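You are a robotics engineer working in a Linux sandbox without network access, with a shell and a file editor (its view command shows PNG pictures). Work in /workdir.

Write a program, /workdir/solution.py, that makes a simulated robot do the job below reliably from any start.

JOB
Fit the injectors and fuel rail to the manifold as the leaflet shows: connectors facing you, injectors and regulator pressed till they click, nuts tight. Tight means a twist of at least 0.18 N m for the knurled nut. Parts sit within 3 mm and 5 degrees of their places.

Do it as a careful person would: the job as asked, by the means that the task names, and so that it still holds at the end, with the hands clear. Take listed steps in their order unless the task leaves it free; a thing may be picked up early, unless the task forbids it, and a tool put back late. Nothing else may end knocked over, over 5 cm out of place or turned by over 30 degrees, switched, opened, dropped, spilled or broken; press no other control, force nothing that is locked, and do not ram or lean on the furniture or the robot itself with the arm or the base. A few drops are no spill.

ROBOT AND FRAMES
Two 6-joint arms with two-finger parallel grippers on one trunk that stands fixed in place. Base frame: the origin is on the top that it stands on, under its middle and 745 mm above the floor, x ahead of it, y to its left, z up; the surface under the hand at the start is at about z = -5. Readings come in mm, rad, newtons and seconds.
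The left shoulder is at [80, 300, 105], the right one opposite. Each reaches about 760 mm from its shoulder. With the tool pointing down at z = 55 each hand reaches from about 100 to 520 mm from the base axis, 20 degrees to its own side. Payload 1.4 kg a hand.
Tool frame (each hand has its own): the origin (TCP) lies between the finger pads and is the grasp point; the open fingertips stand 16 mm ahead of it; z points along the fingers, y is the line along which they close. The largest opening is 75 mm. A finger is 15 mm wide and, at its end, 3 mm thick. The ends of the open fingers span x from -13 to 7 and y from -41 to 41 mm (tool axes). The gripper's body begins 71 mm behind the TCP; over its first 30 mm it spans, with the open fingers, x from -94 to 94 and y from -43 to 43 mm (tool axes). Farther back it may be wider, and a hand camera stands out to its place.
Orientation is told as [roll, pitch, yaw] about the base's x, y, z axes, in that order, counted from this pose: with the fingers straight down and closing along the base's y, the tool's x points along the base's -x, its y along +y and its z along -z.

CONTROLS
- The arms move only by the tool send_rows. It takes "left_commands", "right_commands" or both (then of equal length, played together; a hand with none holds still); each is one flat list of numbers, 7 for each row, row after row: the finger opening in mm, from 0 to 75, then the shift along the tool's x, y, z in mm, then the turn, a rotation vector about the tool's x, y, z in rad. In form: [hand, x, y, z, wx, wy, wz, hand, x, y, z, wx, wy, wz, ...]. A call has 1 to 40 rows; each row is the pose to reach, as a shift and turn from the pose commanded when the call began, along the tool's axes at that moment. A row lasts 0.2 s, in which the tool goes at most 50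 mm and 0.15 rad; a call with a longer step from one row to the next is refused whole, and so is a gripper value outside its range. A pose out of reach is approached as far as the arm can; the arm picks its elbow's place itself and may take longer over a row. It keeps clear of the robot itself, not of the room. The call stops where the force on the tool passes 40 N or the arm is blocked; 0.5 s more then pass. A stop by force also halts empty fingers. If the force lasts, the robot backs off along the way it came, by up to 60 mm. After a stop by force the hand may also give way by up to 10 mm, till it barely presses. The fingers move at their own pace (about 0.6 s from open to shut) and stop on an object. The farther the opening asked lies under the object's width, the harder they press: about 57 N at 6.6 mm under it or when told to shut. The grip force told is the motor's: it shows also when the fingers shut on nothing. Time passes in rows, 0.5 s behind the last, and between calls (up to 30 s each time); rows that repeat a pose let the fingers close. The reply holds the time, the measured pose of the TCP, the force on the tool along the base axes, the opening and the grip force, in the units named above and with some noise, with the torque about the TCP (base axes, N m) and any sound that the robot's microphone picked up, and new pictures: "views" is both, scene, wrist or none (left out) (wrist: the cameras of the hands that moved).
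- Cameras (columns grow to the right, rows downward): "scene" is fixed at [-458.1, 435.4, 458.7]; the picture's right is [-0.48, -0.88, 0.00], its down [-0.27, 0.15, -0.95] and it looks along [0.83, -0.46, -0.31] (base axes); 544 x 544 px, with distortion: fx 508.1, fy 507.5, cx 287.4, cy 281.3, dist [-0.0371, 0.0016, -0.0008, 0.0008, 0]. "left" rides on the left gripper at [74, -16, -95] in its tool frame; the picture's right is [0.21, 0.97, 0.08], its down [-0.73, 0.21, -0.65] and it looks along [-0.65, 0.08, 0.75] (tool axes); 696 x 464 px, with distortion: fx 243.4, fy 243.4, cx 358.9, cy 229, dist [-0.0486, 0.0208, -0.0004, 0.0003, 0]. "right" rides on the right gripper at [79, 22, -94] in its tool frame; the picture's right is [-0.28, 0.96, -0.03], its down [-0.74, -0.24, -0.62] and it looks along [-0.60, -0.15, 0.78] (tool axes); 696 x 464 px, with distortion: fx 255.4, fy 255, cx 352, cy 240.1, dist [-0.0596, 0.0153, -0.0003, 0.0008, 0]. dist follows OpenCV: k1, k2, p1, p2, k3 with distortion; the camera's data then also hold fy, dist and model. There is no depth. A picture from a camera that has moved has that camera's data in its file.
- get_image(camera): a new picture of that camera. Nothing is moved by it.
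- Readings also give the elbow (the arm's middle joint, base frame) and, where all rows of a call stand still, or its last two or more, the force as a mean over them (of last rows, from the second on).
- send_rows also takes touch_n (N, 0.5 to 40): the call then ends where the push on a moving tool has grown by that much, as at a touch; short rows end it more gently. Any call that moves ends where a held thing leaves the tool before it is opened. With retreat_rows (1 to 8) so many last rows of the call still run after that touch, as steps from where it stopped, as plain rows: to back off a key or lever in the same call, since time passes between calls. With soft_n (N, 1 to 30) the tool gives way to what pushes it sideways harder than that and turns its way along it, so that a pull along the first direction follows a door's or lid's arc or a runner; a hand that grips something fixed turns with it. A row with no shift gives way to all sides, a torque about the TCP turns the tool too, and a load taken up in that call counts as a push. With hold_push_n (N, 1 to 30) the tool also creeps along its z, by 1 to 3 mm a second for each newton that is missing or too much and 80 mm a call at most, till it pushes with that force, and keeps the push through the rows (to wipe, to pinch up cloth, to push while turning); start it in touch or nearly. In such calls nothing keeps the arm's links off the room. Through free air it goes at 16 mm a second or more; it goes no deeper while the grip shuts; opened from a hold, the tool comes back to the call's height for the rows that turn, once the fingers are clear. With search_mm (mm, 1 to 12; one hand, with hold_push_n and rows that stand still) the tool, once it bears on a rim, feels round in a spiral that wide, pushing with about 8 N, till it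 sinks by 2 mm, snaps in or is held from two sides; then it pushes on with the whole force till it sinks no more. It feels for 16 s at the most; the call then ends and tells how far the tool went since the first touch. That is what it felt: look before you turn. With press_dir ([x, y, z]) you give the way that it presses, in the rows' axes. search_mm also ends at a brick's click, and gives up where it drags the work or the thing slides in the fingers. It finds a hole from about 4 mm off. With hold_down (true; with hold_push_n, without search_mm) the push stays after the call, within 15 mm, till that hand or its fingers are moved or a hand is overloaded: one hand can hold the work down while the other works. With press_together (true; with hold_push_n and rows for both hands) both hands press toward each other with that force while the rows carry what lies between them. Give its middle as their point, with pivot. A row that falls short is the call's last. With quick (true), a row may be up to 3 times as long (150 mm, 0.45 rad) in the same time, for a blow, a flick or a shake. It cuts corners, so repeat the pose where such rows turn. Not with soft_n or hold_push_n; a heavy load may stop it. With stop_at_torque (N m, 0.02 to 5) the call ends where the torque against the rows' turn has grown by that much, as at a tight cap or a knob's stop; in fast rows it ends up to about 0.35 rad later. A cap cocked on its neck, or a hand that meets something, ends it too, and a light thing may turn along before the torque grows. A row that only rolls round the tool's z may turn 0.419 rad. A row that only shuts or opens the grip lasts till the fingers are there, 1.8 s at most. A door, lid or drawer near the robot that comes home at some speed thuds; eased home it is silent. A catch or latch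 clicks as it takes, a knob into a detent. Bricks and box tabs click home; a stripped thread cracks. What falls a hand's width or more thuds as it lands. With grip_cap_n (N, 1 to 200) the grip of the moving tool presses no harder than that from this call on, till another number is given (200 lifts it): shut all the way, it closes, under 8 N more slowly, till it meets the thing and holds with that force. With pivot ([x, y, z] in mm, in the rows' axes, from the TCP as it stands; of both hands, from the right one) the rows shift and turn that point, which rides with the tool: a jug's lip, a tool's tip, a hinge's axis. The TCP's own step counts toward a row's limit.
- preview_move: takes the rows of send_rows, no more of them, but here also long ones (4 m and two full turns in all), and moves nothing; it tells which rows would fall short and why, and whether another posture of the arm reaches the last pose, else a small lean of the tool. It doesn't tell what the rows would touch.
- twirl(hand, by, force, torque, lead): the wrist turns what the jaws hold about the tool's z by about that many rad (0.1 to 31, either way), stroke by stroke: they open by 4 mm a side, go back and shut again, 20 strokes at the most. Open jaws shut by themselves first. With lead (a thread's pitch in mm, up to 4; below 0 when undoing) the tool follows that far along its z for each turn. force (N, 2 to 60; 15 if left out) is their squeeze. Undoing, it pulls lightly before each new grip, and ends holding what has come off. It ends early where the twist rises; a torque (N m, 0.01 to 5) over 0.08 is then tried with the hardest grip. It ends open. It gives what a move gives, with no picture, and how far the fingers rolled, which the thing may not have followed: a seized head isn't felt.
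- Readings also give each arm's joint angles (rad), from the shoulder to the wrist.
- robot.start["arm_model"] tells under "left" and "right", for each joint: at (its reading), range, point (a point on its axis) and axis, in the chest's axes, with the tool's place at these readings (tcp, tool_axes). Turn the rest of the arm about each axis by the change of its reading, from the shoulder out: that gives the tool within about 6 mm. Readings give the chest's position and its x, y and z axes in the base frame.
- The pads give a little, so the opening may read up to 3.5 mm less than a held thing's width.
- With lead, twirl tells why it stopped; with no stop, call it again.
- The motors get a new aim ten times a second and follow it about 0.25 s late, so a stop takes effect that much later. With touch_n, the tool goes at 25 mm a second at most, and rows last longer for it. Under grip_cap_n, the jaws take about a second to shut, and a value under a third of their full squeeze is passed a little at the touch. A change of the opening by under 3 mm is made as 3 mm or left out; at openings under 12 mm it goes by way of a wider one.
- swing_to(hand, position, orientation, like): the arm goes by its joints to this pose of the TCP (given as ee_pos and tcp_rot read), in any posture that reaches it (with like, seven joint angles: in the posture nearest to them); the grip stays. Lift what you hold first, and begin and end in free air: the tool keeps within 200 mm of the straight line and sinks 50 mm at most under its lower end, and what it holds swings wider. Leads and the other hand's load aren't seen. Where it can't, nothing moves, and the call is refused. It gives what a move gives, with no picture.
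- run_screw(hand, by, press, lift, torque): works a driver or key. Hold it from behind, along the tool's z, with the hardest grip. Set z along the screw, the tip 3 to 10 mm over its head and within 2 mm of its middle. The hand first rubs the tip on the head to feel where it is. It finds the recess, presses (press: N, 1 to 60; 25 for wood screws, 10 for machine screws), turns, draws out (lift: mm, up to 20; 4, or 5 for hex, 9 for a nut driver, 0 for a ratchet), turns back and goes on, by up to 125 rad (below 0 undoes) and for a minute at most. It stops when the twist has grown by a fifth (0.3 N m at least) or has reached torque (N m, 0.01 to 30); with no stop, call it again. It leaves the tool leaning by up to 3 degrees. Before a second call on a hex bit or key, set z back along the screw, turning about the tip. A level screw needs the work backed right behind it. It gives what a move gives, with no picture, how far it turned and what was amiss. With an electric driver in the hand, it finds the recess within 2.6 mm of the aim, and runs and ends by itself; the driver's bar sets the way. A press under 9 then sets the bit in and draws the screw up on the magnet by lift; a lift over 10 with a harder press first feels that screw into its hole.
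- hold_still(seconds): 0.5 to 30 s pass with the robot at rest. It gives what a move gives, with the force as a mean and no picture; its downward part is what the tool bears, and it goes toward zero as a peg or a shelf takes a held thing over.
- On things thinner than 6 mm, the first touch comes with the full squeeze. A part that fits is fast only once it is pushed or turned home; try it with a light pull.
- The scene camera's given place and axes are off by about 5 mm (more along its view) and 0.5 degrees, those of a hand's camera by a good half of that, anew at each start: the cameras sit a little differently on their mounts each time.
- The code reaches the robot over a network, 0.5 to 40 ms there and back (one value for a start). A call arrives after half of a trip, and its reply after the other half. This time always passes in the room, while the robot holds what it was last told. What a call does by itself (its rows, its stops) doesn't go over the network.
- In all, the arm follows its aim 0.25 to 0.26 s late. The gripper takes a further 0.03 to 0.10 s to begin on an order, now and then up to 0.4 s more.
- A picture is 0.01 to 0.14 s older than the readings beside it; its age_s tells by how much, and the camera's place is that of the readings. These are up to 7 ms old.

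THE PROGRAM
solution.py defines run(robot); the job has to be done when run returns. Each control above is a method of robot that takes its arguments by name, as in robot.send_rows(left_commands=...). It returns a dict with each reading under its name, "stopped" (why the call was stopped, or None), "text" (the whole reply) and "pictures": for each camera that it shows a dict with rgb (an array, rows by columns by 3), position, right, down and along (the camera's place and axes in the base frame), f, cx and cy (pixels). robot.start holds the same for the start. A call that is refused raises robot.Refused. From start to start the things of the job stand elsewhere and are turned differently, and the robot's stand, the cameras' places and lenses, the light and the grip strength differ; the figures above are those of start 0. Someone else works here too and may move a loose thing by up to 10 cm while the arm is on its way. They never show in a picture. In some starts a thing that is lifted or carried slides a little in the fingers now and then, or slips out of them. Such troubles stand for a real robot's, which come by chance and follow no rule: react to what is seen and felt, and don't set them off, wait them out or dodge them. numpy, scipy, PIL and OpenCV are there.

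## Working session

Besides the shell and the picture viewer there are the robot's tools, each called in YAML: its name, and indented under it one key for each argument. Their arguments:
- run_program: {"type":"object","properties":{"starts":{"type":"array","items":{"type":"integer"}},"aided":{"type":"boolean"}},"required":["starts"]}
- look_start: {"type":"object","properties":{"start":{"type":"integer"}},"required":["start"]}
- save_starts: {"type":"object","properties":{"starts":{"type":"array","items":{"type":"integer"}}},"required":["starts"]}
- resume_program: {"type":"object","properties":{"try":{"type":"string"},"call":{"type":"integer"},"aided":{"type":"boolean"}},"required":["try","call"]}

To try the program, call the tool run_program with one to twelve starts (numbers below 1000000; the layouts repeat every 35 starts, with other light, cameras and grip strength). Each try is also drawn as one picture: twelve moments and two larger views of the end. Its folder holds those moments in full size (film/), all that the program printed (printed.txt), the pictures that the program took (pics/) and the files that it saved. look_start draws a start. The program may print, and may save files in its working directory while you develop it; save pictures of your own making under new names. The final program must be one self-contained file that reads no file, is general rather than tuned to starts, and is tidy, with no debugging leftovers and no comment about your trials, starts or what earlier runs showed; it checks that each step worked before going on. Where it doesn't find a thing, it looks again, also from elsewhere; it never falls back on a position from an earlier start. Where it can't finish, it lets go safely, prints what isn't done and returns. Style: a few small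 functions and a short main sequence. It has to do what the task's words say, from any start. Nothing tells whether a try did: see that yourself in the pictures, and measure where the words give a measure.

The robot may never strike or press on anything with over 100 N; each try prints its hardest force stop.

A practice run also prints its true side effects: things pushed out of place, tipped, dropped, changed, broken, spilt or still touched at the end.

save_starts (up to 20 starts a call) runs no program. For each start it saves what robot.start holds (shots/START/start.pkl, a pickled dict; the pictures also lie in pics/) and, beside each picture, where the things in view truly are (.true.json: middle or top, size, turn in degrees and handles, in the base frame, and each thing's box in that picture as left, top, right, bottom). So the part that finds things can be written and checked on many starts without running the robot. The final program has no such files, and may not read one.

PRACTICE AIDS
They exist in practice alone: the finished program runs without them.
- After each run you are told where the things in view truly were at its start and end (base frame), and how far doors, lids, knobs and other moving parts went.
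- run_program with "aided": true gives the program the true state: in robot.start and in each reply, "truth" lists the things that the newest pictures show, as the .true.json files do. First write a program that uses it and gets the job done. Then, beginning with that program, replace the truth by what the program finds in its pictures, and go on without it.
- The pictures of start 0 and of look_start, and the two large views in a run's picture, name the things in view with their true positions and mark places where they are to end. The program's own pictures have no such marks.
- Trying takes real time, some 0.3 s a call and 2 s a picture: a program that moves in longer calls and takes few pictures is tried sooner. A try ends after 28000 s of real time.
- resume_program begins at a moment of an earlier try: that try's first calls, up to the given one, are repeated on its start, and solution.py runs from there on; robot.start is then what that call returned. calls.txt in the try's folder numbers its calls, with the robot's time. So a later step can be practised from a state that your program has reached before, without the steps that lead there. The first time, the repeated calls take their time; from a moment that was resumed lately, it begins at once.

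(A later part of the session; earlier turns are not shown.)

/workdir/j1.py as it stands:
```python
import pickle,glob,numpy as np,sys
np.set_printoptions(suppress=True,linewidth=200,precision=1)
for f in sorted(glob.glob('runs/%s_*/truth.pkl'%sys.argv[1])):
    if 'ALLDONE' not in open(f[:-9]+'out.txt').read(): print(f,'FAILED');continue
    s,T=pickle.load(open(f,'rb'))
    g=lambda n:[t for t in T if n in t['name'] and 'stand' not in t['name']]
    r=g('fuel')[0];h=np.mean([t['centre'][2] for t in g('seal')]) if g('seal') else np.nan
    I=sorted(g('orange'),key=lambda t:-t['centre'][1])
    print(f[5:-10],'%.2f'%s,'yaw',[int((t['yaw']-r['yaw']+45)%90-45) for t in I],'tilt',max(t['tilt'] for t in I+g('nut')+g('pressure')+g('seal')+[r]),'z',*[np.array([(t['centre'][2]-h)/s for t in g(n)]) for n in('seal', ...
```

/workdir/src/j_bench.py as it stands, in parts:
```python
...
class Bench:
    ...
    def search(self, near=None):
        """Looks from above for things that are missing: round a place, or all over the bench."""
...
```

run_program:
  starts: [15,16,17,55,37,40,48,56,57,42]
  aided: true

```text
start 15: the program ran to its end; ended at 1852 s after 1156 calls; force stops 0; side effects: inj is still touched; picture: runs/042_start15/film.png
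truly, at the start (base frame, mm): injector seal middle [568.0, 258.0, -5.0], turned 83.0 degrees; injector seal middle [326.0, 220.0, -5.0], turned -97.0 degrees; injector seal middle [378.0, -444.0, -5.0], turned -51.0 degrees; fuel rail middle [246.0, -43.0, 13.0], turned -81.0 degrees; rail spacer middle [435.0, -404.0, 23.0], turned 129.0 degrees; rail spacer middle [218.0, -431.0, 23.0], turned -129.0 degrees; orange injector middle [426.0, -86.0, 36.0], turned -63.0 degrees; orange injector middle [548.0, 270.0, 5.0], turned 147.0 degrees; orange injector middle [275.0, 341.0, 0.0], turned 94.0 degrees; orange injector middle [308.0, -17.0, 0.0], turned 171.0 degrees; knurled nut middle [435.0, 310.0, -2.0], turned 112.0 degrees; knurled nut middle [196.0, -236.0, -2.0], turned -70.0 degrees; pressure regulator middle [308.0, -482.0, 9.0], turned 80.0 degrees; regulator stand middle [304.0, -398.0, 0.0], turned -95.0 degrees; injector stand middle [415.0, 120.0, 4.0], turned -92.0 degrees; leaflet middle [498.0, 597.0, 133.0], turned -177.0 degrees
truly, at the end (base frame, mm): injector seal middle [392.0, -254.0, 36.0], turned -150.0 degrees; injector seal middle [380.0, -32.0, 36.0], turned 21.0 degrees; injector seal middle [384.0, -106.0, 36.0], turned -104.0 degrees; injector seal middle [388.0, -180.0, 36.0], turned -68.0 degrees; fuel rail middle [246.0, -43.0, 13.0], turned -81.0 degrees; rail spacer middle [408.0, -67.0, 67.0], turned 111.0 degrees; rail spacer middle [415.0, -215.0, 67.0], turned -131.0 degrees; orange injector middle [377.0, -107.0, 65.0], turned -86.0 degrees; orange injector middle [474.0, -115.0, 138.0], turned 90.0 degrees; orange injector middle [275.0, 341.0, 0.0], turned 94.0 degrees; orange injector middle [373.0, -32.0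, 65.0], turned -88.0 degrees; knurled nut middle [435.0, 310.0, -2.0], turned 112.0 degrees; knurled nut middle [196.0, -236.0, -2.0], turned -70.0 degrees; pressure regulator middle [308.0, -482.0, 9.0], turned 80.0 degrees; leaflet middle [629.0, -50.0, 133.0], turned -84.0 degrees; regulator stand middle [304.0, -398.0, 0.0], turned -95.0 degrees

start 16: the program ran to its end; ended at 2826 s after 1919 calls; force stops 0; side effects: none; picture: runs/042_start16/film.png
truly, at the start (base frame, mm): injector seal middle [501.0, 57.0, 3.0], turned 136.0 degrees; injector seal middle [471.0, 23.0, 3.0], turned -128.0 degrees; injector seal middle [269.0, 121.0, 3.0], turned 171.0 degrees; fuel rail middle [326.0, -158.0, 23.0], turned -78.0 degrees; rail spacer middle [533.0, -488.0, 33.0], turned -97.0 degrees; rail spacer middle [584.0, -510.0, 33.0], turned -67.0 degrees; orange injector middle [459.0, 51.0, 8.0], turned -128.0 degrees; orange injector middle [115.0, 46.0, 8.0], turned -151.0 degrees; orange injector middle [149.0, -80.0, 8.0], turned -142.0 degrees; orange injector middle [205.0, -207.0, 8.0], turned -102.0 degrees; knurled nut middle [373.0, -432.0, 6.0], turned 113.0 degrees; knurled nut middle [486.0, -548.0, 6.0], turned 128.0 degrees; pressure regulator middle [519.0, -403.0, 19.0], turned -5.0 degrees; injector stand middle [470.0, 127.0, 20.0], turned -9.0 degrees; leaflet middle [444.0, 579.0, 130.0], turned -163.0 degrees; regulator stand middle [464.0, -413.0, 9.0], turned -96.0 degrees
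truly, at the end (base frame, mm): injector seal middle [394.0, -66.0, 48.0], turned 55.0 degrees; injector seal middle [410.0, -145.0, 48.0], turned -43.0 degrees; injector seal middle [426.0, -225.0, 48.0], turned 98.0 degrees; injector seal middle [441.0, -306.0, 48.0], turned -116.0 degrees; fuel rail middle [432.0, -187.0, 137.0], turned -79.0 degrees; rail spacer middle [430.0, -100.0, 83.0], turned -10.0 degrees; rail spacer middle [461.0, -260.0, 83.0], turned -34.0 degrees; orange injector middle [386.0, -67.0, 80.0], turned -79.0 degrees; orange injector middle [434.0, -307.0, 80.0], turned -79.0 degrees; orange injector middle [418.0, -227.0, 80.0], turned -79.0 degrees; orange injector middle [402.0, -147.0, 80.0], turned -79.0 degrees; knurled nut middle [429.0, -100.0, 132.0], turned 66.0 degrees; knurled nut middle [461.0, -260.0, 132.0], turned 12.0 degrees; pressure regulator middle [448.0, -347.0, 181.0], turned -130.0 degrees; regulator stand middle [464.0, -413.0, 9.0], turned -96.0 degrees; leaflet middle [443.0, 581.0, 130.0], turned -163.0 degrees

start 17: the program ran to its end; ended at 2413 s after 1633 calls; force stops 0; side effects: none; picture: runs/042_start17/film.png
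truly, at the start (base frame, mm): injector seal middle [618.0, 219.0, 2.0], turned 141.0 degrees; injector seal middle [359.0, 122.0, 2.0], turned 149.0 degrees; injector seal middle [279.0, 265.0, 2.0], turned 103.0 degrees; injector seal middle [500.0, -109.0, 2.0], turned 77.0 degrees; fuel rail middle [132.0, -177.0, 20.0], turned 173.0 degrees; rail spacer middle [272.0, -386.0, 29.0], turned 16.0 degrees; rail spacer middle [363.0, -367.0, 29.0], turned 174.0 degrees; orange injector middle [385.0, 207.0, 6.0], turned -41.0 degrees; orange injector middle [549.0, 297.0, 6.0], turned -133.0 degrees; orange injector middle [273.0, 35.0, 6.0], turned 37.0 degrees; knurled nut middle [316.0, -438.0, 4.0], turned 15.0 degrees; pressure regulator middle [265.0, -101.0, 16.0], turned -73.0 degrees; injector stand middle [483.0, 176.0, 11.0], turned -139.0 degrees; leaflet middle [638.0, -150.0, 127.0], turned -97.0 degrees; leaflet middle [620.0, 575.0, 127.0], turned 166.0 degrees
truly, at the end (base frame, mm): injector seal middle [347.0, -244.0, 43.0], turned 11.0 degrees; injector seal middle [374.0, -96.0, 43.0], turned -3.0 degrees; injector seal middle [360.0, -170.0, 43.0], turned -145.0 degrees; injector seal middle [387.0, -22.0, 43.0], turned 172.0 degrees; fuel rail middle [379.0, -139.0, 124.0], turned -100.0 degrees; rail spacer middle [379.0, -211.0, 75.0], turned 141.0 degrees; rail spacer middle [405.0, -65.0, 75.0], turned -83.0 degrees; orange injector middle [353.0, -169.0, 72.0], turned -102.0 degrees; orange injector middle [367.0, -95.0, 72.0], turned -100.0 degrees; orange injector middle [340.0, -242.0, 72.0], turned -103.0 degrees; orange injector middle [380.0, -22.0, 72.0], turned -100.0 degrees; knurled nut middle [379.0, -211.0, 119.0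], turned 139.0 degrees; knurled nut middle [406.0, -64.0, 119.0], turned 14.0 degrees; pressure regulator middle [339.0, -281.0, 164.0], turned -57.0 degrees; regulator stand middle [175.0, -335.0, 7.0], turned -144.0 degrees; injector stand middle [483.0, 176.0, 11.0], turned -139.0 degrees

start 55: the program ran to its end; ended at 2247 s after 1434 calls; force stops 0; side effects: none; picture: runs/042_start55/film.png
truly, at the start (base frame, mm): injector seal middle [187.0, 0.0, -2.0], turned -141.0 degrees; injector seal middle [484.0, -408.0, -2.0], turned 56.0 degrees; injector seal middle [133.0, -516.0, -2.0], turned -20.0 degrees; injector seal middle [502.0, 89.0, -2.0], turned -135.0 degrees; fuel rail middle [288.0, -189.0, 18.0], turned 92.0 degrees; rail spacer middle [341.0, -423.0, 27.0], turned 71.0 degrees; rail spacer middle [322.0, -526.0, 27.0], turned 108.0 degrees; orange injector middle [566.0, 145.0, 3.0], turned -5.0 degrees; orange injector middle [207.0, 40.0, 3.0], turned -73.0 degrees; orange injector middle [200.0, 217.0, 3.0], turned -127.0 degrees; orange injector middle [274.0, 137.0, 3.0], turned 113.0 degrees; knurled nut middle [457.0, 239.0, 1.0], turned -169.0 degrees; knurled nut middle [103.0, -163.0, 1.0], turned 133.0 degrees; pressure regulator middle [183.0, -176.0, 12.0], turned 146.0 degrees; injector stand middle [401.0, 90.0, 8.0], turned -113.0 degrees; regulator stand middle [253.0, -492.0, 4.0], turned -89.0 degrees
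truly, at the end (base frame, mm): injector seal middle [360.0, -67.0, 42.0], turned -134.0 degrees; injector seal middle [369.0, -225.0, 42.0], turned -119.0 degrees; injector seal middle [372.0, -303.0, 42.0], turned -103.0 degrees; injector seal middle [364.0, -146.0, 42.0], turned 59.0 degrees; fuel rail middle [380.0, -188.0, 128.0], turned -87.0 degrees; rail spacer middle [389.0, -105.0, 75.0], turned 47.0 degrees; rail spacer middle [398.0, -263.0, 75.0], turned 140.0 degrees; orange injector middle [365.0, -304.0, 73.0], turned -87.0 degrees; orange injector middle [353.0, -68.0, 72.0], turned -85.0 degrees; orange injector middle [361.0, -225.0, 73.0], turned -87.0 degrees; orange injector middle [357.0, -146.0, 72.0], turned -86.0 degrees; knurled nut middle [398.0, -263.0, 123.0], turned 56.0 degrees; knurled nut middle [389.0, -105.0, 123.0], turned 24.0 degrees; pressure regulator middle [374.0, -344.0, 170.0], turned -154.0 degrees; regulator stand middle [253.0, -492.0, 4.0], turned -89.0 degrees; leaflet middle [479.0, 555.0, 136.0], turned -177.0 degrees

start 37: the program ran to its end; ended at 2393 s after 1304 calls; force stops 0; side effects: none; picture: runs/042_start37/film.png
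truly, at the start (base frame, mm): injector seal middle [456.0, -427.0, 3.0], turned -168.0 degrees; injector seal middle [281.0, 96.0, 3.0], turned 157.0 degrees; injector seal middle [326.0, -190.0, 3.0], turned -46.0 degrees; injector seal middle [260.0, 132.0, 3.0], turned -85.0 degrees; fuel rail middle [190.0, -264.0, 22.0], turned 94.0 degrees; rail spacer middle [297.0, -261.0, 32.0], turned 141.0 degrees; rail spacer middle [450.0, -489.0, 32.0], turned 147.0 degrees; orange injector middle [382.0, -10.0, 14.0], turned 98.0 degrees; orange injector middle [181.0, -7.0, 7.0], turned 63.0 degrees; orange injector middle [444.0, 99.0, 7.0], turned 171.0 degrees; orange injector middle [465.0, 1.0, 18.0], turned -71.0 degrees; knurled nut middle [437.0, 244.0, 5.0], turned 33.0 degrees; knurled nut middle [196.0, 209.0, 5.0], turned -49.0 degrees; pressure regulator middle [192.0, -506.0, 17.0], turned -53.0 degrees; injector stand middle [369.0, 148.0, 12.0], turned -84.0 degrees; leaflet middle [456.0, 559.0, 127.0], turned -174.0 degrees
truly, at the end (base frame, mm): injector seal middle [623.0, -669.0, 7.0], turned -169.0 degrees; injector seal middle [384.0, -147.0, 46.0], turned 148.0 degrees; injector seal middle [375.0, -69.0, 46.0], turned 153.0 degrees; injector seal middle [393.0, -226.0, 46.0], turned -136.0 degrees; fuel rail middle [190.0, -264.0, 22.0], turned 94.0 degrees; rail spacer middle [297.0, -261.0, 32.0], turned 141.0 degrees; rail spacer middle [450.0, -489.0, 32.0], turned 147.0 degrees; orange injector middle [382.0, -10.0, 14.0], turned 98.0 degrees; orange injector middle [181.0, -7.0, 7.0], turned 63.0 degrees; orange injector middle [444.0, 99.0, 7.0], turned 171.0 degrees; orange injector middle [465.0, 1.0, 18.0], turned -71.0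 degrees; knurled nut middle [437.0, 244.0, 5.0], turned 33.0 degrees; knurled nut middle [196.0, 209.0, 5.0], turned -49.0 degrees; pressure regulator middle [192.0, -506.0, 17.0], turned -53.0 degrees; regulator stand middle [338.0, -490.0, 8.0], turned -58.0 degrees; injector stand middle [369.0, 148.0, 12.0], turned -84.0 degrees

start 40: the program ran to its end; ended at 2920 s after 2003 calls; force stops 1, the hardest at 40 N; side effects: none; picture: runs/042_start40/film.png
truly, at the start (base frame, mm): injector seal middle [166.0, 204.0, -2.0], turned -6.0 degrees; injector seal middle [346.0, -172.0, -2.0], turned 82.0 degrees; injector seal middle [420.0, 438.0, -2.0], turned -68.0 degrees; fuel rail middle [268.0, 82.0, 18.0], turned -104.0 degrees; rail spacer middle [443.0, -244.0, 28.0], turned 147.0 degrees; rail spacer middle [359.0, -122.0, 28.0], turned 102.0 degrees; orange injector middle [214.0, 252.0, 3.0], turned -107.0 degrees; orange injector middle [385.0, 349.0, 3.0], turned 164.0 degrees; orange injector middle [563.0, 368.0, 3.0], turned 114.0 degrees; orange injector middle [305.0, 359.0, 3.0], turned -111.0 degrees; knurled nut middle [388.0, 407.0, 1.0], turned -66.0 degrees; knurled nut middle [547.0, 508.0, 1.0], turned 38.0 degrees; pressure regulator middle [157.0, 58.0, 13.0], turned 38.0 degrees; injector stand middle [481.0, 368.0, 8.0], turned -110.0 degrees; regulator stand middle [244.0, -199.0, 3.0], turned -119.0 degrees; leaflet middle [650.0, 45.0, 133.0], turned -96.0 degrees
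truly, at the end (base frame, mm): injector seal middle [400.0, 125.0, 43.0], turned -66.0 degrees; injector seal middle [384.0, 45.0, 43.0], turned -28.0 degrees; injector seal middle [415.0, 205.0, 43.0], turned -85.0 degrees; injector seal middle [369.0, -35.0, 43.0], turned 120.0 degrees; fuel rail middle [405.0, 79.0, 132.0], turned -101.0 degrees; rail spacer middle [404.0, 0.0, 78.0], turned 178.0 degrees; rail spacer middle [434.0, 160.0, 78.0], turned -146.0 degrees; orange injector middle [361.0, -34.0, 75.0], turned -100.0 degrees; orange injector middle [407.0, 207.0, 75.0], turned -101.0 degrees; orange injector middle [376.0, 46.0, 75.0], turned -100.0 degrees; orange injector middle [392.0, 127.0, 75.0], turned -101.0 degrees; knurled nut middle [435.0, 160.0, 127.0], turned -162.0 degrees; knurled nut middle [404.0, 0.0, 127.0], turned 101.0 degrees; pressure regulator middle [360.0, -75.0, 175.0], turned -148.0 degrees; regulator stand middle [244.0, -199.0, 3.0], turned -119.0 degrees; injector stand middle [481.0, 368.0, 8.0], turned -110.0 degrees

start 48: the program ran to its end; ended at 2560 s after 1716 calls; force stops 0; side effects: none; picture: runs/042_start48/film.png
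truly, at the start (base frame, mm): injector seal middle [324.0, 308.0, 5.0], turned 28.0 degrees; injector seal middle [136.0, -44.0, 5.0], turned 81.0 degrees; injector seal middle [456.0, -406.0, 5.0], turned -29.0 degrees; injector seal middle [280.0, 364.0, 5.0], turned -162.0 degrees; fuel rail middle [254.0, -126.0, 25.0], turned -89.0 degrees; rail spacer middle [186.0, -394.0, 35.0], turned 23.0 degrees; rail spacer middle [358.0, -335.0, 35.0], turned 32.0 degrees; orange injector middle [218.0, 224.0, 10.0], turned -7.0 degrees; orange injector middle [289.0, 173.0, 10.0], turned 154.0 degrees; orange injector middle [499.0, 193.0, 10.0], turned 180.0 degrees; knurled nut middle [448.0, 102.0, 8.0], turned -79.0 degrees; knurled nut middle [306.0, -237.0, 8.0], turned 62.0 degrees; pressure regulator middle [325.0, -474.0, 20.0], turned 166.0 degrees; injector stand middle [391.0, 169.0, 15.0], turned -89.0 degrees; regulator stand middle [282.0, -365.0, 11.0], turned -127.0 degrees; leaflet middle [655.0, -119.0, 132.0], turned -89.0 degrees
truly, at the end (base frame, mm): injector seal middle [371.0, 2.0, 50.0], turned 8.0 degrees; injector seal middle [374.0, -244.0, 50.0], turned 169.0 degrees; injector seal middle [372.0, -80.0, 50.0], turned -74.0 degrees; injector seal middle [373.0, -162.0, 50.0], turned -153.0 degrees; fuel rail middle [386.0, -125.0, 139.0], turned -89.0 degrees; rail spacer middle [401.0, -203.0, 85.0], turned 21.0 degrees; rail spacer middle [399.0, -39.0, 85.0], turned 38.0 degrees; orange injector middle [362.0, 2.0, 82.0], turned -89.0 degrees; orange injector middle [366.0, -244.0, 82.0], turned -89.0 degrees; orange injector middle [364.0, -81.0, 82.0], turned -89.0 degrees; orange injector middle [365.0, -163.0, 82.0],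 turned -88.0 degrees; knurled nut middle [399.0, -39.0, 134.0], turned 67.0 degrees; knurled nut middle [402.0, -203.0, 134.0], turned -142.0 degrees; pressure regulator middle [373.0, -286.0, 183.0], turned -79.0 degrees; regulator stand middle [282.0, -365.0, 11.0], turned -127.0 degrees; injector stand middle [391.0, 169.0, 15.0], turned -89.0 degrees

start 56: the program ran to its end; ended at 3399 s after 2491 calls; force stops 2, the hardest at 50 N; side effects: none; picture: runs/042_start56/film.png
truly, at the start (base frame, mm): injector seal middle [404.0, -202.0, -4.0], turned -179.0 degrees; injector seal middle [517.0, 296.0, -4.0], turned 136.0 degrees; injector seal middle [363.0, -251.0, -4.0], turned -24.0 degrees; rail spacer middle [429.0, -151.0, 22.0], turned 97.0 degrees; rail spacer middle [110.0, -20.0, 22.0], turned -83.0 degrees; orange injector middle [367.0, 341.0, 0.0], turned 41.0 degrees; orange injector middle [253.0, 325.0, 0.0], turned -61.0 degrees; orange injector middle [642.0, 320.0, 0.0], turned -50.0 degrees; orange injector middle [340.0, 218.0, 0.0], turned 79.0 degrees; knurled nut middle [418.0, 480.0, -1.0], turned 166.0 degrees; knurled nut middle [528.0, 389.0, -1.0], turned -77.0 degrees; pressure regulator middle [311.0, -266.0, 9.0], turned -65.0 degrees; injector stand middle [435.0, 346.0, 5.0], turned -89.0 degrees; regulator stand middle [266.0, -183.0, 19.0], turned -80.0 degrees; leaflet middle [658.0, -55.0, 116.0], turned -103.0 degrees
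truly, at the end (base frame, mm): injector seal middle [398.0, 29.0, 35.0], turned -33.0 degrees; injector seal middle [422.0, 168.0, 35.0], turned 0.0 degrees; injector seal middle [410.0, 99.0, 35.0], turned 112.0 degrees; fuel rail middle [415.0, 58.0, 112.0], turned -100.0 degrees; rail spacer middle [440.0, 129.0, 65.0], turned 171.0 degrees; orange injector middle [403.0, 99.0, 62.0], turned -99.0 degrees; orange injector middle [391.0, 30.0, 62.0], turned -99.0 degrees; orange injector middle [380.0, -40.0, 62.0], turned -99.0 degrees; orange injector middle [415.0, 169.0, 62.0], turned -100.0 degrees; knurled nut middle [416.0, -10.0, 107.0], turned -136.0 degrees; knurled nut middle [440.0, 129.0, 107.0], turned 0.0 degrees; pressure regulator middle [379.0, -76.0, 150.0], turned -167.0 degrees; injector stand middle [435.0, 346.0, 5.0], turned -89.0 degrees

start 57: the program ran to its end; ended at 2680 s after 1826 calls; force stops 0; side effects: none; picture: runs/042_start57/film.png
truly, at the start (base frame, mm): injector seal middle [393.0, 392.0, -3.0], turned -175.0 degrees; injector seal middle [161.0, 317.0, -3.0], turned -116.0 degrees; injector seal middle [519.0, 134.0, -3.0], turned -43.0 degrees; injector seal middle [44.0, -115.0, -3.0], turned -66.0 degrees; fuel rail middle [201.0, -75.0, 16.0], turned -95.0 degrees; rail spacer middle [209.0, -253.0, 26.0], turned 83.0 degrees; rail spacer middle [289.0, -414.0, 26.0], turned -128.0 degrees; orange injector middle [465.0, -6.0, 5.0], turned -28.0 degrees; orange injector middle [301.0, -28.0, 44.0], turned 91.0 degrees; orange injector middle [225.0, 228.0, 2.0], turned 85.0 degrees; orange injector middle [247.0, 76.0, 2.0], turned -8.0 degrees; knurled nut middle [96.0, -422.0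, 0.0], turned -158.0 degrees; knurled nut middle [92.0, 89.0, 0.0], turned 59.0 degrees; pressure regulator middle [124.0, -65.0, 12.0], turned -174.0 degrees; injector stand middle [421.0, 205.0, 6.0], turned -90.0 degrees; leaflet middle [585.0, -130.0, 127.0], turned -102.0 degrees
truly, at the end (base frame, mm): injector seal middle [289.0, -203.0, 40.0], turned -68.0 degrees; injector seal middle [306.0, -127.0, 40.0], turned 32.0 degrees; injector seal middle [339.0, 24.0, 40.0], turned -96.0 degrees; injector seal middle [322.0, -51.0, 40.0], turned 177.0 degrees; fuel rail middle [326.0, -96.0, 124.0], turned -103.0 degrees; rail spacer middle [356.0, -19.0, 73.0], turned 151.0 degrees; rail spacer middle [322.0, -171.0, 73.0], turned -165.0 degrees; orange injector middle [315.0, -50.0, 70.0], turned -103.0 degrees; orange injector middle [281.0, -201.0, 70.0], turned -103.0 degrees; orange injector middle [298.0, -126.0, 70.0], turned -103.0 degrees; orange injector middle [331.0, 26.0, 70.0], turned -102.0 degrees; knurled nut middle [323.0, -171.0, 119.0], turned 174.0 degrees; knurled nut middle [356.0, -19.0, 119.0], turned -39.0 degrees; pressure regulator middle [278.0, -242.0, 166.0], turned -117.0 degrees; regulator stand middle [169.0, -370.0, 2.0], turned -135.0 degrees; injector stand middle [421.0, 205.0, 6.0], turned -90.0 degrees

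start 42: the program ran to its end; ended at 2665 s after 1828 calls; force stops 1, the hardest at 40 N; side effects: none; picture: runs/042_start42/film.png
truly, at the start (base frame, mm): injector seal middle [241.0, -385.0, 1.0], turned -132.0 degrees; injector seal middle [506.0, -354.0, 1.0], turned 119.0 degrees; injector seal middle [255.0, 269.0, 1.0], turned -153.0 degrees; fuel rail middle [263.0, -73.0, 18.0], turned -94.0 degrees; rail spacer middle [570.0, -330.0, 27.0], turned -141.0 degrees; rail spacer middle [239.0, -289.0, 27.0], turned -127.0 degrees; orange injector middle [289.0, 422.0, 5.0], turned -153.0 degrees; orange injector middle [167.0, 360.0, 5.0], turned 120.0 degrees; orange injector middle [425.0, 278.0, 5.0], turned -174.0 degrees; orange injector middle [431.0, -7.0, 45.0], turned -62.0 degrees; knurled nut middle [482.0, 187.0, 3.0], turned 128.0 degrees; knurled nut middle [274.0, 196.0, 3.0], turned 40.0 degrees; pressure regulator middle [404.0, -298.0, 14.0], turned -151.0 degrees; regulator stand middle [360.0, -337.0, 24.0], turned -65.0 degrees; injector stand middle [347.0, 337.0, 9.0], turned -121.0 degrees; leaflet middle [668.0, -12.0, 127.0], turned -78.0 degrees
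truly, at the end (base frame, mm): injector seal middle [409.0, -106.0, 40.0], turned 162.0 degrees; injector seal middle [394.0, -36.0, 40.0], turned -48.0 degrees; injector seal middle [379.0, 35.0, 40.0], turned 35.0 degrees; injector seal middle [365.0, 105.0, 40.0], turned -33.0 degrees; fuel rail middle [400.0, -1.0, 118.0], turned -78.0 degrees; rail spacer middle [425.0, -66.0, 71.0], turned -136.0 degrees; rail spacer middle [396.0, 75.0, 71.0], turned 3.0 degrees; orange injector middle [388.0, -37.0, 68.0], turned -78.0 degrees; orange injector middle [402.0, -107.0, 68.0], turned -78.0 degrees; orange injector middle [373.0, 33.0, 68.0], turned -78.0 degrees; orange injector middle [358.0, 104.0, 68.0], turned -77.0 degrees; knurled nut middle [396.0, 75.0, 114.0], turned 66.0 degrees; knurled nut middle [426.0, -65.0, 114.0], turned 152.0 degrees; pressure regulator middle [415.0, -141.0, 157.0], turned 163.0 degrees; regulator stand middle [360.0, -337.0, 24.0], turned -65.0 degrees; injector stand middle [347.0, 337.0, 9.0], turned -121.0 degrees
```

```bash
cd /workdir; python3 j1.py 042; for s in 15 37; do echo == $s; N=14 W=330 ./lg 042_start$s "MISHAP|FAILED|Error|Mishap"; done; tail -12 runs/042_start15/out.txt | cut -c1-200
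```

```text
runs/042_start15/truth.pkl FAILED
042_start16 1.07 yaw [0, 0, 0, 0] tilt 1 z [0. 0. 0. 0.] [29.8 29.8 29.8 29.8] [32.6 32.6] [78.2 78.2] [82.8] [123.8]
042_start17 0.98 yaw [0, 0, -2, -3] tilt 1 z [0. 0. 0. 0.] [29.6 29.6 29.6 29.6] [32.6 32.6] [77.5 77.5] [82.6] [123.4]
runs/042_start37/truth.pkl FAILED
042_start40 1.07 yaw [0, 0, 1, 1] tilt 1 z [0. 0. 0. 0.] [29.9 29.9 29.9 29.9] [32.7 32.7] [78.5 78.5] [83.2] [123.3]
042_start42 0.94 yaw [1, 0, 0, 0] tilt 0 z [0. 0. 0. 0.] [29.6 29.6 29.6 29.6] [32.8 32.8] [78.3 78.3] [82.6] [123.9]
042_start48 1.08 yaw [0, 0, 1, 0] tilt 180 z [0. 0. 0. 0.] [29.6 29.6 29.6 29.6] [32.4 32.4] [77.8 77.8] [82.4] [123.2]
042_start55 1.04 yaw [2, 1, 0, 0] tilt 1 z [0. 0. 0. 0.] [29.9 28.9 29.9 28.9] [31.8 31.8] [78. 78.] [82.8] [123.3]
042_start56 0.93 yaw [0, 1, 1, 1] tilt 1 z [0. 0. 0. 0.] [29. 29. 29. 29.] [32.2 32.2] [77.4 77.4] [82.7] [123.6]
042_start57 1.02 yaw [1, 0, 0, 0] tilt 2 z [0. 0. 0. 0.] [29.4 29.4 29.4 29.4] [32.4 32.4] [77.5 77.5] [82.4] [123.6]
== 15
182 279 MISHAP the fingers missed the seal [set_in bring take] [([384 -106 39] tilt 18 yaw 163 [30 47])]
238 391 MISHAP the fingers missed the seal [set_in bring take] [([385 -106 38] tilt 15 yaw 161 [31 46])]
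293 483 MISHAP the right hand has lost its part [set_in bring take rise trace play check] [([386 -107 39] tilt 17 yaw 148 [31 47])]
337 578 MISHAP the fingers missed the seal [set_in bring take] [([386 -107 39] tilt 18 yaw 148 [31 47])]
534 923 MISHAP the right arm stopped: stopped in row 5 (right hand): the held thing left the tool
716 1221 MISHAP the right arm stopped: stopped in row 5 (right hand): the held thing left the tool
1063 1713 MISHAP the injector is gone [set_in bring take] [([559 262 0] tilt 90 yaw -35 [-12 11])]
1119 1794 FAILED .register(hand.look()) for hand in bench.arms]
ValueError: cannot convert float NaN to integer
== 37
286 480 MISHAP the seal is not where it was put [inspect] [([384 -147 46] tilt 0 yaw 148 [41 51])]
741 1367 MISHAP the seal is gone [set_in bring take] [([623 -669 7] tilt 90 yaw -169 [-7 21])]
1271 2301 FAILED )t.pose)[0]<9 for t in b.things): install(bnatf)
 raise Mishap(f"no {name} was found")
<run_path>.Mishap: no seal was found
1122 1799   travel left 2 [0.55 0.46 1.4  1.16 0.84 1.88]
1127 1814   travel right 1 [-0.34 -0.6   1.88  1.31  1.55  0.02]
1129 1816   travel right 1 [0.32 0.25 1.61 1.38 1.34 0.91]
1132 1819   travel right 1 [-0.34 -0.6   1.88  1.31  1.55  0.02]
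1134 1823   travel left 2 [1.   0.56 1.31 0.97 1.48 1.51]
1138 1828   travel right 1 [-0.34 -0.6   1.88  1.31  1.55  0.02]
1140 1830   travel right 1 [0.1  0.22 1.59 1.39 1.38 0.11]
1143 1833   travel right 1 [-0.34 -0.6   1.88  1.31  1.55  0.02]
1145 1836   travel left 2 [0.73 0.57 1.24 0.65 1.48 1.91]
1149 1841   travel right 1 [-0.34 -0.6   1.88  1.31  1.55  0.02]
1151 1843   travel right 2 [-0.17  0.56  1.62  0.94  0.65  1.66]
1154 1848   travel right 2 [-0.34 -0.6   1.88  1.31  1.55  0.02]
```

```bash
cd /workdir && cat > mis <<'E'
#!/bin/bash
for d in runs/$1_*; do echo "== $d"; grep -h "MISHAP" $d/out.txt | sed -E "s/^([0-9]+) [0-9]+ MISHAP /\1 /; s/\[\(\[.*//; s/the (left|right) arm stopped: (stopped)?( in row [0-9]+)?//; s/\(the readings.*measured one//; s/; the commanded.*measured one//; s/'//g; s/, (trace|glide), play, check//; s/set_in, bring, //; s/the force on the tool passed its limit at/force/; s/the held thing left the tool/SLIP/" | cut -c1-100 | head -${N:-10}; done
E
chmod +x mis; ./mis 042
```

```text
== runs/042_start15
182 the fingers missed the seal [take] 
238 the fingers missed the seal [take] 
293 the right hand has lost its part [take, rise] 
337 the fingers missed the seal [take] 
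534  (right hand): SLIP [take, rise] 
716  (right hand): SLIP [approach, travel] 
1063 the injector is gone [take] 
== runs/042_start16
102 the seal is gone [take] 
386 the seal doesnt go in [set_in, feel_in] 
1779 the regulator is gone [take] 
== runs/042_start17
== runs/042_start37
286 the seal is not where it was put [inspect] 
741 the seal is gone [take] 
== runs/042_start40
285  (right hand): force 40 N  [push_seal, press] 
523  (left hand): SLIP [approach, travel] 
936  (left hand): SLIP [approach, travel] 
989 the rail was left to rock [put_down] 
1064 the nut is gone [take] 
1874 the regulator is gone [take] 
== runs/042_start42
200 the seal is gone [take] 
325  (left hand): force 40 N  [push_seal, press] 
1700 the fingers missed the regulator [take] 
== runs/042_start48
85  (right hand): SLIP [approach, travel] 
116 no hand can take the seal [plan] 
251 the seal was left to rock [put_down] 
291  (left hand): SLIP [put_down, approach, travel] 
== runs/042_start55
== runs/042_start56
558 the injector is not where it was put [inspect] 
2031  (right hand): force 50 N  [screw_down, set_jaws, play, check] 
== runs/042_start57
650 the injector is gone [take] 
1698 the regulator is gone [take] 
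```

```bash
cd /workdir && grep -n -B22 -A12 "FAILED" runs/042_start15/out.txt | cut -c1-190 | grep -v "stops so far"; A=240 N=32 W=220 ./lg 042_start37 "."
```

```text
603-1080 1729   travel left 1 [ 0.71  0.41  1.77  0.94  2.13 -1.82]
604-1083 1733   travel left 2 [-0.1   0.69  1.06  1.26  0.85  1.62]
605-1086 1743   travel left 1 [-0.16  0.8   1.01  0.92  0.97  1.86]
606-1088 1744      joint injector [547. 256.  10.] 1.23 1.27
607-1088 1744 stock rail[234. -53.  21.] seal[378. -31.  45.] injector stand[412. 120.  14.] regulator stand[ 304. -399.    9.] injector[376. -32.  85.] injector[282. 338.   9.] regulator[ 3
608-1088 1744 plan injector [547.41 256.05  10.05] direct 4.87 left hold 0 pitch 68 [ 387.17 -179.5    31.92]
609-1089 1751   travel left 1 [0.14 0.6  1.37 0.86 1.83 1.1 ]
610-1092 1755     refit injector 0.60 1.52 [ 0.62 -0.69  0.39  0.4   0.54 -0.08]
611-1094 1757     settle left 2 [-0.1   0.68 -0.17] [ 0.31 -1.02 -1.47 -0.25  0.62  1.16]
612-1096 1759     settle left 2 [-0.52  0.11 -1.19] [ 0.17  1.01 -0.2  -1.57  1.11  1.61]
613-1097 1760     settle left 1 [-0.77 -0.1   0.08] [ 0.17  1.01 -0.2  -1.57  1.11  1.61]
614-1099 1762   grip injector width 10.3 of 11.7 45.3 off [-0.72  0.71  0.42]
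615-1101 1764   travel left 3 [ 1.28  1.22  0.44  1.25  2.72 -1.83]
616-1106 1780     settle left 3 [-1.03 -0.82 -0.59] [ -3.05  -7.96  23.64 -23.31  -3.9   -8.75]
617-1107 1782   travel right 1 [-0.14  0.28  1.55  1.06  0.71 -1.19]
618-1110 1786     register left 0.46 [ 4.41 -1.86 -3.31 -3.79 11.63 -9.8 ] doubt 8.6
619-1111 1786     register right 0.43 [-0.42 -1.24 -1.7   0.1   2.6   1.16] doubt 0.0
620-1111 1786     sight injector 0.46 1 [-4.82  0.06 -2.07 -0.09 -0.31  0.  ]
621-1111 1786 == state over injector cpu 483 real 2466
622-1114 1789     settle left 3 [ 0.78  0.7  -3.28] [ -1.29 -12.02  16.2  -16.88   8.15  -2.6 ]
623-1115 1791     feel [0.78 0.7  0.22] -> [-1.62 -2.15  8.31] seen [-1.62 -2.15  8.31] [-0.2, -0.9, -0.8] [([386.0, -174.0, 93.0], 'tilt', 2, 'yaw', 176.0, [49.0, 137.0])]
624-1118 1794     settle left 2 [-0.92  0.5   1.43] [ 2.65 -1.36 -4.38  2.68  8.57  6.82]
625:1119 1794 FAILED .register(hand.look()) for hand in bench.arms]
626-                                     ~~~~~~~~~~~~~~^^^^^^^^^^^^^
627-  File "solution.py", line 1337, in register
628-    return align(picture, shape, self.manifold, screens, 0.005)
629-  File "solution.py", line 1237, in align
630-    seen, support, _ = fit(shape, t, [picture], twists, screens, 60 + int(60 * doubt), 12 + 3 * doubt)
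631-                                                                      ~~~^^^^^^^^^^^^
632-ValueError: cannot convert float NaN to integer
633-
634-1120 1794   travel right 1 [-0.34 -0.6   1.88  1.31  1.55  0.02]
635-1122 1799   travel left 2 [0.55 0.46 1.4  1.16 0.84 1.88]
636-1127 1814   travel right 1 [-0.34 -0.6   1.88  1.31  1.55  0.02]
637-1129 1816   travel right 1 [0.32 0.25 1.61 1.38 1.34 0.91]
240 402 settle right 1 [-0.59 -0.28 0.29] [0. 0. 0. 0. 0. 0.]
241 405 press 18 [-1.58 -1.95 -4.55] [-0.9 0.3 18] False
244 411 travel right 1 [0.43 0.26 1.6 1.09 1.81 0.55]
248 418 travel left 1 [0.7 0.28 1.66 0.89 0.8 -1.62]
250 424 register right 0.49 [-0.81 0.37 -0.58 1.83 0.08 2.33] doubt 0
250 424 register left 0.55 [-0.53 0.46 0.3 2.86 -0.77 0.87] doubt 0
250 424 refit seal 0.68 1.14 [-0.15 -0.03 -1. -0.47 1.5 -0. ]
250 424 inspect seal aside 0.2 height 0 tilt 1.6 yaw -0 False [([384 -147 46] tilt 0 yaw 148 [41 51])]
250 424 == state done seal cpu 136 real 843
250 424 plan seal [454.88 -424.81 5.83] direct 0.36 right hold 0 pitch 0 [390.82 -224.56 43.07]
251 426 travel left 1 [-0.32 -0.59 1.89 1.31 1.54 0.01]
253 432 travel right 2 [-0.2 0.54 1.42 1.21 1.58 -1.83]
256 438 refit seal 0.73 1.22 [0.39 0.06 -0.87 0.38 -0. 0.06]
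257 439 settle right 1 [-0.92 0.29 1.03] [0. 0. 0. 0. 0. 0.]
258 440 settle right 1 [-0.73 -0.08 0.87] [0. 0. 0. 0. 0. 0.]
260 442 settle right 2 [-0.02 0.12 -0.46] [-0.54 0.84 0.88 -2.91 -1.88 0.65]
262 445 grip seal width 16.1 of 20.8 7.2 off [-1.02 0.07 0.29]
264 447 travel right 2 [0.32 0.4 1.53 1.24 1.57 -0.84]
266 454 settle right 1 [-0.24 -0.34 0.15] [0. 0. 0. 0. 0. 0.]
267 456 travel left 1 [1.09 0.39 1.69 0.44 1.52 -1.7 ]
270 462 register left 0.49 [-0.37 1.03 -1.19 6.19 3.28 0.8 ] doubt 0
271 462 register right 0.49 [-0.77 -0.46 -0.25 0.32 -0.66 -0.69] doubt 0
271 462 sight seal 0.41 2 [-1.06 -0.17 -0.19 -0.09 -1.32 -0.11]
271 462 == state over seal cpu 140 real 886
273 464 settle right 2 [-0.81 -0.31 -0.13] [0.76 0.13 -1.83 -0.33 0.78 -0.56]
274 465 feel [-0.81 -0.31 3.37] -> [0.52 0.02 -1.8 ] seen [0.52 0.02 -1.8 ] [-0.5 -0.3 0.2] [([393 -226 48] tilt 1 yaw 166 [43 54])]
277 468 !! send_rows None heard: thud thud thud
278 468 !! send_rows None heard: thud
280 474 travel right 1 [0.32 0.48 1.27 1.34 1.5 -0.74]
284 479 travel left 1 [1. 0.45 1.58 0.44 1.52 -1.96]
286 480 register right 0.54 [-0.35 -0.42 -0.06 1.28 -4.04 -1.36] doubt 0
286 480 register left 0.51 [-0.56 1.13 -1.84 4.31 1.62 1.15] doubt 0
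```

```bash
cd /workdir && cat > q9.py <<'E'
import glob,re,numpy as np
np.set_printoptions(suppress=True,linewidth=200,precision=1)
R=[];N=[]
for f in sorted(glob.glob('runs/0[34]*/out.txt')):
    feel=None;thud=0;cur=None
    for l in open(f):
        if ' grip ' in l: cur=l.split()[3];w=l.split()[5:8]
        if cur!='seal': continue
        m=re.search(r'feel .*-> \[(.*?)\] seen .*?\] \[(.*?)\]',l)
        if m: feel=np.array(m[1].split(),float);thud=0;F=eval(m[2]);tt=re.search(r"'tilt', (\d+)",l);tt=int(tt[1]) if tt else -1
        if 'thud' in l: thud+=1
        m=re.search(r'inspect seal aside (\S+) height (\S+) tilt (\S+)',l)
        if feel is not None and (m or 'MISHAP' in l):
            R.append([np.hypot(*feel[:2]),feel[2],F[2],min(tt,180-tt),*(map(float,m.groups()) if m else [99]*3),thud]);N.append(f[5:16]+':'+l.split()[0]);feel=None
R=np.array(R);print(len(R))
for lo,hi in [(-9,-3),(-3,-2),(-2,-1),(-1,0),(0,1),(1,9)]:
    k=(R[:,1]>=lo)&(R[:,1]<hi);print(lo,hi,k.sum(),np.median(R[k],0) if k.any() else '')
for r,n in zip(R,N):
    if r[4]>1.6 or r[6]>9 or r[7]: print(n,r)
E
python3 q9.py; grep -h -B3 "MISHAP.*push_seal" runs/0[34]*/out.txt | cut -c1-210 | grep -v "stops so\|MISHAP"; grep -h "press 18" runs/042*/out.txt | awk '{printf "%s | ", $0}' | sed -E 's/[0-9]+ [0-9]+ +press 18//g; s/False//g; s/ +/ /g' | cut -c1-1400
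```

```text
204
-9 -3 2 [ 1.  -3.6  0.8  1.   0.8  0.1  0.7  0. ]
-3 -2 12 [ 0.8 -2.3  0.6  1.   0.7 -0.1  1.1  0. ]
-2 -1 22 [ 0.5 -1.6  0.4  1.   0.7  0.1  1.3  0. ]
-1 0 96 [ 0.7 -0.4  2.2  1.   0.7  3.9  1.3  0. ]
0 1 62 [0.8 0.2 2.4 1.  0.9 4.  1.4 0. ]
1 9 10 [0.9 1.6 1.8 1.5 1.  4.2 1.9 0. ]
032_start13:237 [ 0.9 -1.1  0.2 21.   2.4 -2.8 18.2  0. ]
032_start2/:104 [ 1.4 -0.9  1.6  2.   1.7  3.2 11.4  0. ]
032_start2/:153 [ 2.3  0.   0.5  1.   2.   2.7 15.7  0. ]
033_start2/:213 [ 0.6  0.7  2.   1.   1.2  1.9 11.5  0. ]
033_start5/:167 [ 0.9  0.3  2.3  2.   2.4  2.7 15.6  0. ]
035_start14:168 [ 0.8 -0.7  1.6  1.   1.6  2.3 13.9  0. ]
035_start18:282 [ 1.3 -0.2  3.8  2.   1.7  3.7  6.5  0. ]
037_start20:371 [ 0.6  2.4  6.1  2.  99.  99.  99.   0. ]
038_start10:110 [ 1.2 -0.2  1.   1.   1.1  2.3 11.   0. ]
038_start17:143 [ 1.5 -0.3  1.   3.   1.7  4.1  4.2  0. ]
038_start24:196 [ 0.7 -0.4  2.1  3.   1.2  2.  12.3  0. ]
042_start15:659 [ 0.6  0.2  2.4  0.   0.7  2.  11.   0. ]
042_start16:386 [ 1.9  6.8 16.6  1.  99.  99.  99.   0. ]
042_start17:128 [0.8 0.5 4.4 1.  1.7 4.5 3.  0. ]
042_start37:108 [ 0.2 -2.9  1.5  2.   3.5  4.2 13.9  0. ]
042_start37:145 [ 1.3 -1.5  0.7  5.   4.   4.3 23.2  0. ]
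042_start37:286 [ 0.5 -1.8  0.2  1.  99.  99.  99.   2. ]
042_start40:277 [ 0.5 -0.1  1.5  4.   2.4  2.9 15.7  0. ]
042_start42:385 [ 0.9 -1.   1.7  1.   1.8  3.  16.1  0. ]
042_start56:108 [ 1.4 -0.6  1.4  3.   1.7  2.3 15.4  0. ]
042_start57:197 [ 0.9 -0.8  2.2  1.   1.9  3.6 10.7  0. ]
103 172     register left 0.49 [-1.51 -0.36 -0.74  2.13 -2.59  0.19]
105 174     settle left 2 [-0.58 -0.32 -0.94] [-1.92  1.31 -1.47 -0.24 -0.48 -1.21]
106 177 !! send_rows stopped in row 12 (left hand): the force on the tool passed its limit at 40 N (the readings are from after the stop); the commanded pose is now the measured one stopped in row 12 (left hand
--
262 442     register right 0.51 [ 0.02 -0.8  -0.57  1.52 -0.78  0.03]
266 446     settle right 4 [ 0.88 -0.28 -0.35] [ 2.61 -1.96 -2.7   1.28  4.37  0.98]
267 449 !! send_rows stopped in row 12 (right hand): the force on the tool passed its limit at 40 N (the readings are from after the stop); the commanded pose is now the measured one stopped in row 12 (right ha
--
319 519     register right 0.50 [ 0.04 -0.16  0.47 -1.35  3.27 -1.31] doubt 0.0
321 521     settle right 2 [-0.86 -0.56 -0.63] [-0.85  0.14 -2.47  1.36 -0.63 -0.51]
322 523 !! send_rows stopped in row 11 (right hand): the force on the tool passed its limit at 40 N (the readings are from after the stop); the commanded pose is now the measured one stopped in row 11 (right ha
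--
283 461     register right 0.41 [-1.72  0.8  -0.8  -5.41 -4.49 -0.73] doubt 0.0
284 462     settle right 1 [-1.03 -0.08 -0.17] [0. 0. 0. 0. 0. 0.]
285 464 !! send_rows stopped in row 8 (right hand): the force on the tool passed its limit at 40 N (the readings are from after the stop); the commanded pose is now the measured one stopped in row 8 (right hand
--
323 518     register left 0.46 [-0.03 -0.36 -0.49 -1.33 -2.2  -1.42] doubt 0.0
324 519     settle left 1 [-0.73 -0.42  0.22] [0. 0. 0. 0. 0. 0.]
325 522 !! send_rows stopped in row 12 (left hand): the force on the tool passed its limit at 40 N (the readings are from after the stop); the commanded pose is now the measured one stopped in row 12 (left hand
 [-6.22 -0.53 -2.63] [-0.9, -0.6, 16.9] | [-4.47 0.72 -1.05] [-1.1, 0.8, 20.9] | [-6.1 -0.76 -2.5 ] [-2.6, -0.3, 21.4] | [-2.8 -1.97 -0.12] [-1.1, -0.8, 19.4] | [-4.87 -0.81 -1.28] [-0.1, -0.5, 16.1] | [-0.94 -3.48 -1.98] [1.1, -1.2, 18.2] | [ 1.54 -4.21 -1.86] [-0.8, -0.5, 18.7] | [-2.36 -1.62 -4.89] [-1.3, 0.0, 18.8] | [-1.93 -1.88 -4.91] [-0.7, 0.5, 19.3] | [-0.79 1.28 -3.34] [0.6, 1.8, 17.7] | [-2.09 -0.81 -4.26] [0.6, 0.1, 16.9] | [-2.56 0.15 -3.53] [0.4, 1.2, 20.3] | [-1.58 -1.95 -4.55] [-0.9, 0.3, 18.0] | [-2.64 2.41 -3.69] [-0.4, 0.0, 19.8] | [ 0.12 1.69 -3.75] [1.0, 1.1, 18.2] | [-1.53 0.16 -4.18] [-0.1, 0.4, 18.3] | [-0.46 4.09 -3.11] [-1.0, 0.0, 19.5] | [-4.99 0.06 -3.21] [-1.1, -0.3, 20.1] | [-0.47 1.66 -4.48] [-1.8, -0.8, 18.5] | [ 0.13 -1.78 -4.16] [-0.4, 0.7, 16.5] | [-5.89 1.72 -3.46] [-1.3, -0.3, 21.6] | [-0.27 -2.08 -5.09] [0.8, 0.0, 17.1] | [-1.28 -3.61 -4.65] [-0.4, -0.7, 17.4] | [-0.5 1.01 -4. ] [-1.0, -1.1, 17.5] | [-0.01 -3.43 -3.55] [1.0, -1.0, 20.0] | [ 0.55 1.53 -3.75] [0.9, -0.4, 17.0] | [ 0.26 2.48 -4.29] [0.9, 0.0, 18.5] | [-4.29 -0.6 -4.27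] [-0.3, -0.7, 19.6] | [-4.73 -0.88 -6.3 ] [-0.7, -0.4, 15.1] | [ 0.12 3.29 -2.45] [0.2, 1.7, 19.4] | [ 0.02 -3.14 -1.88] [0.5, -0.1, 19.0] | [-6.51 0.84 -1.84] [-1.2, 0.3, 20.7] | [-2.19 0.11 -1.91] [0.2, -1.2, 18.1] | [-1.23 -2.23 -1.27] [0.5, -1.9, 18.4] | 
```

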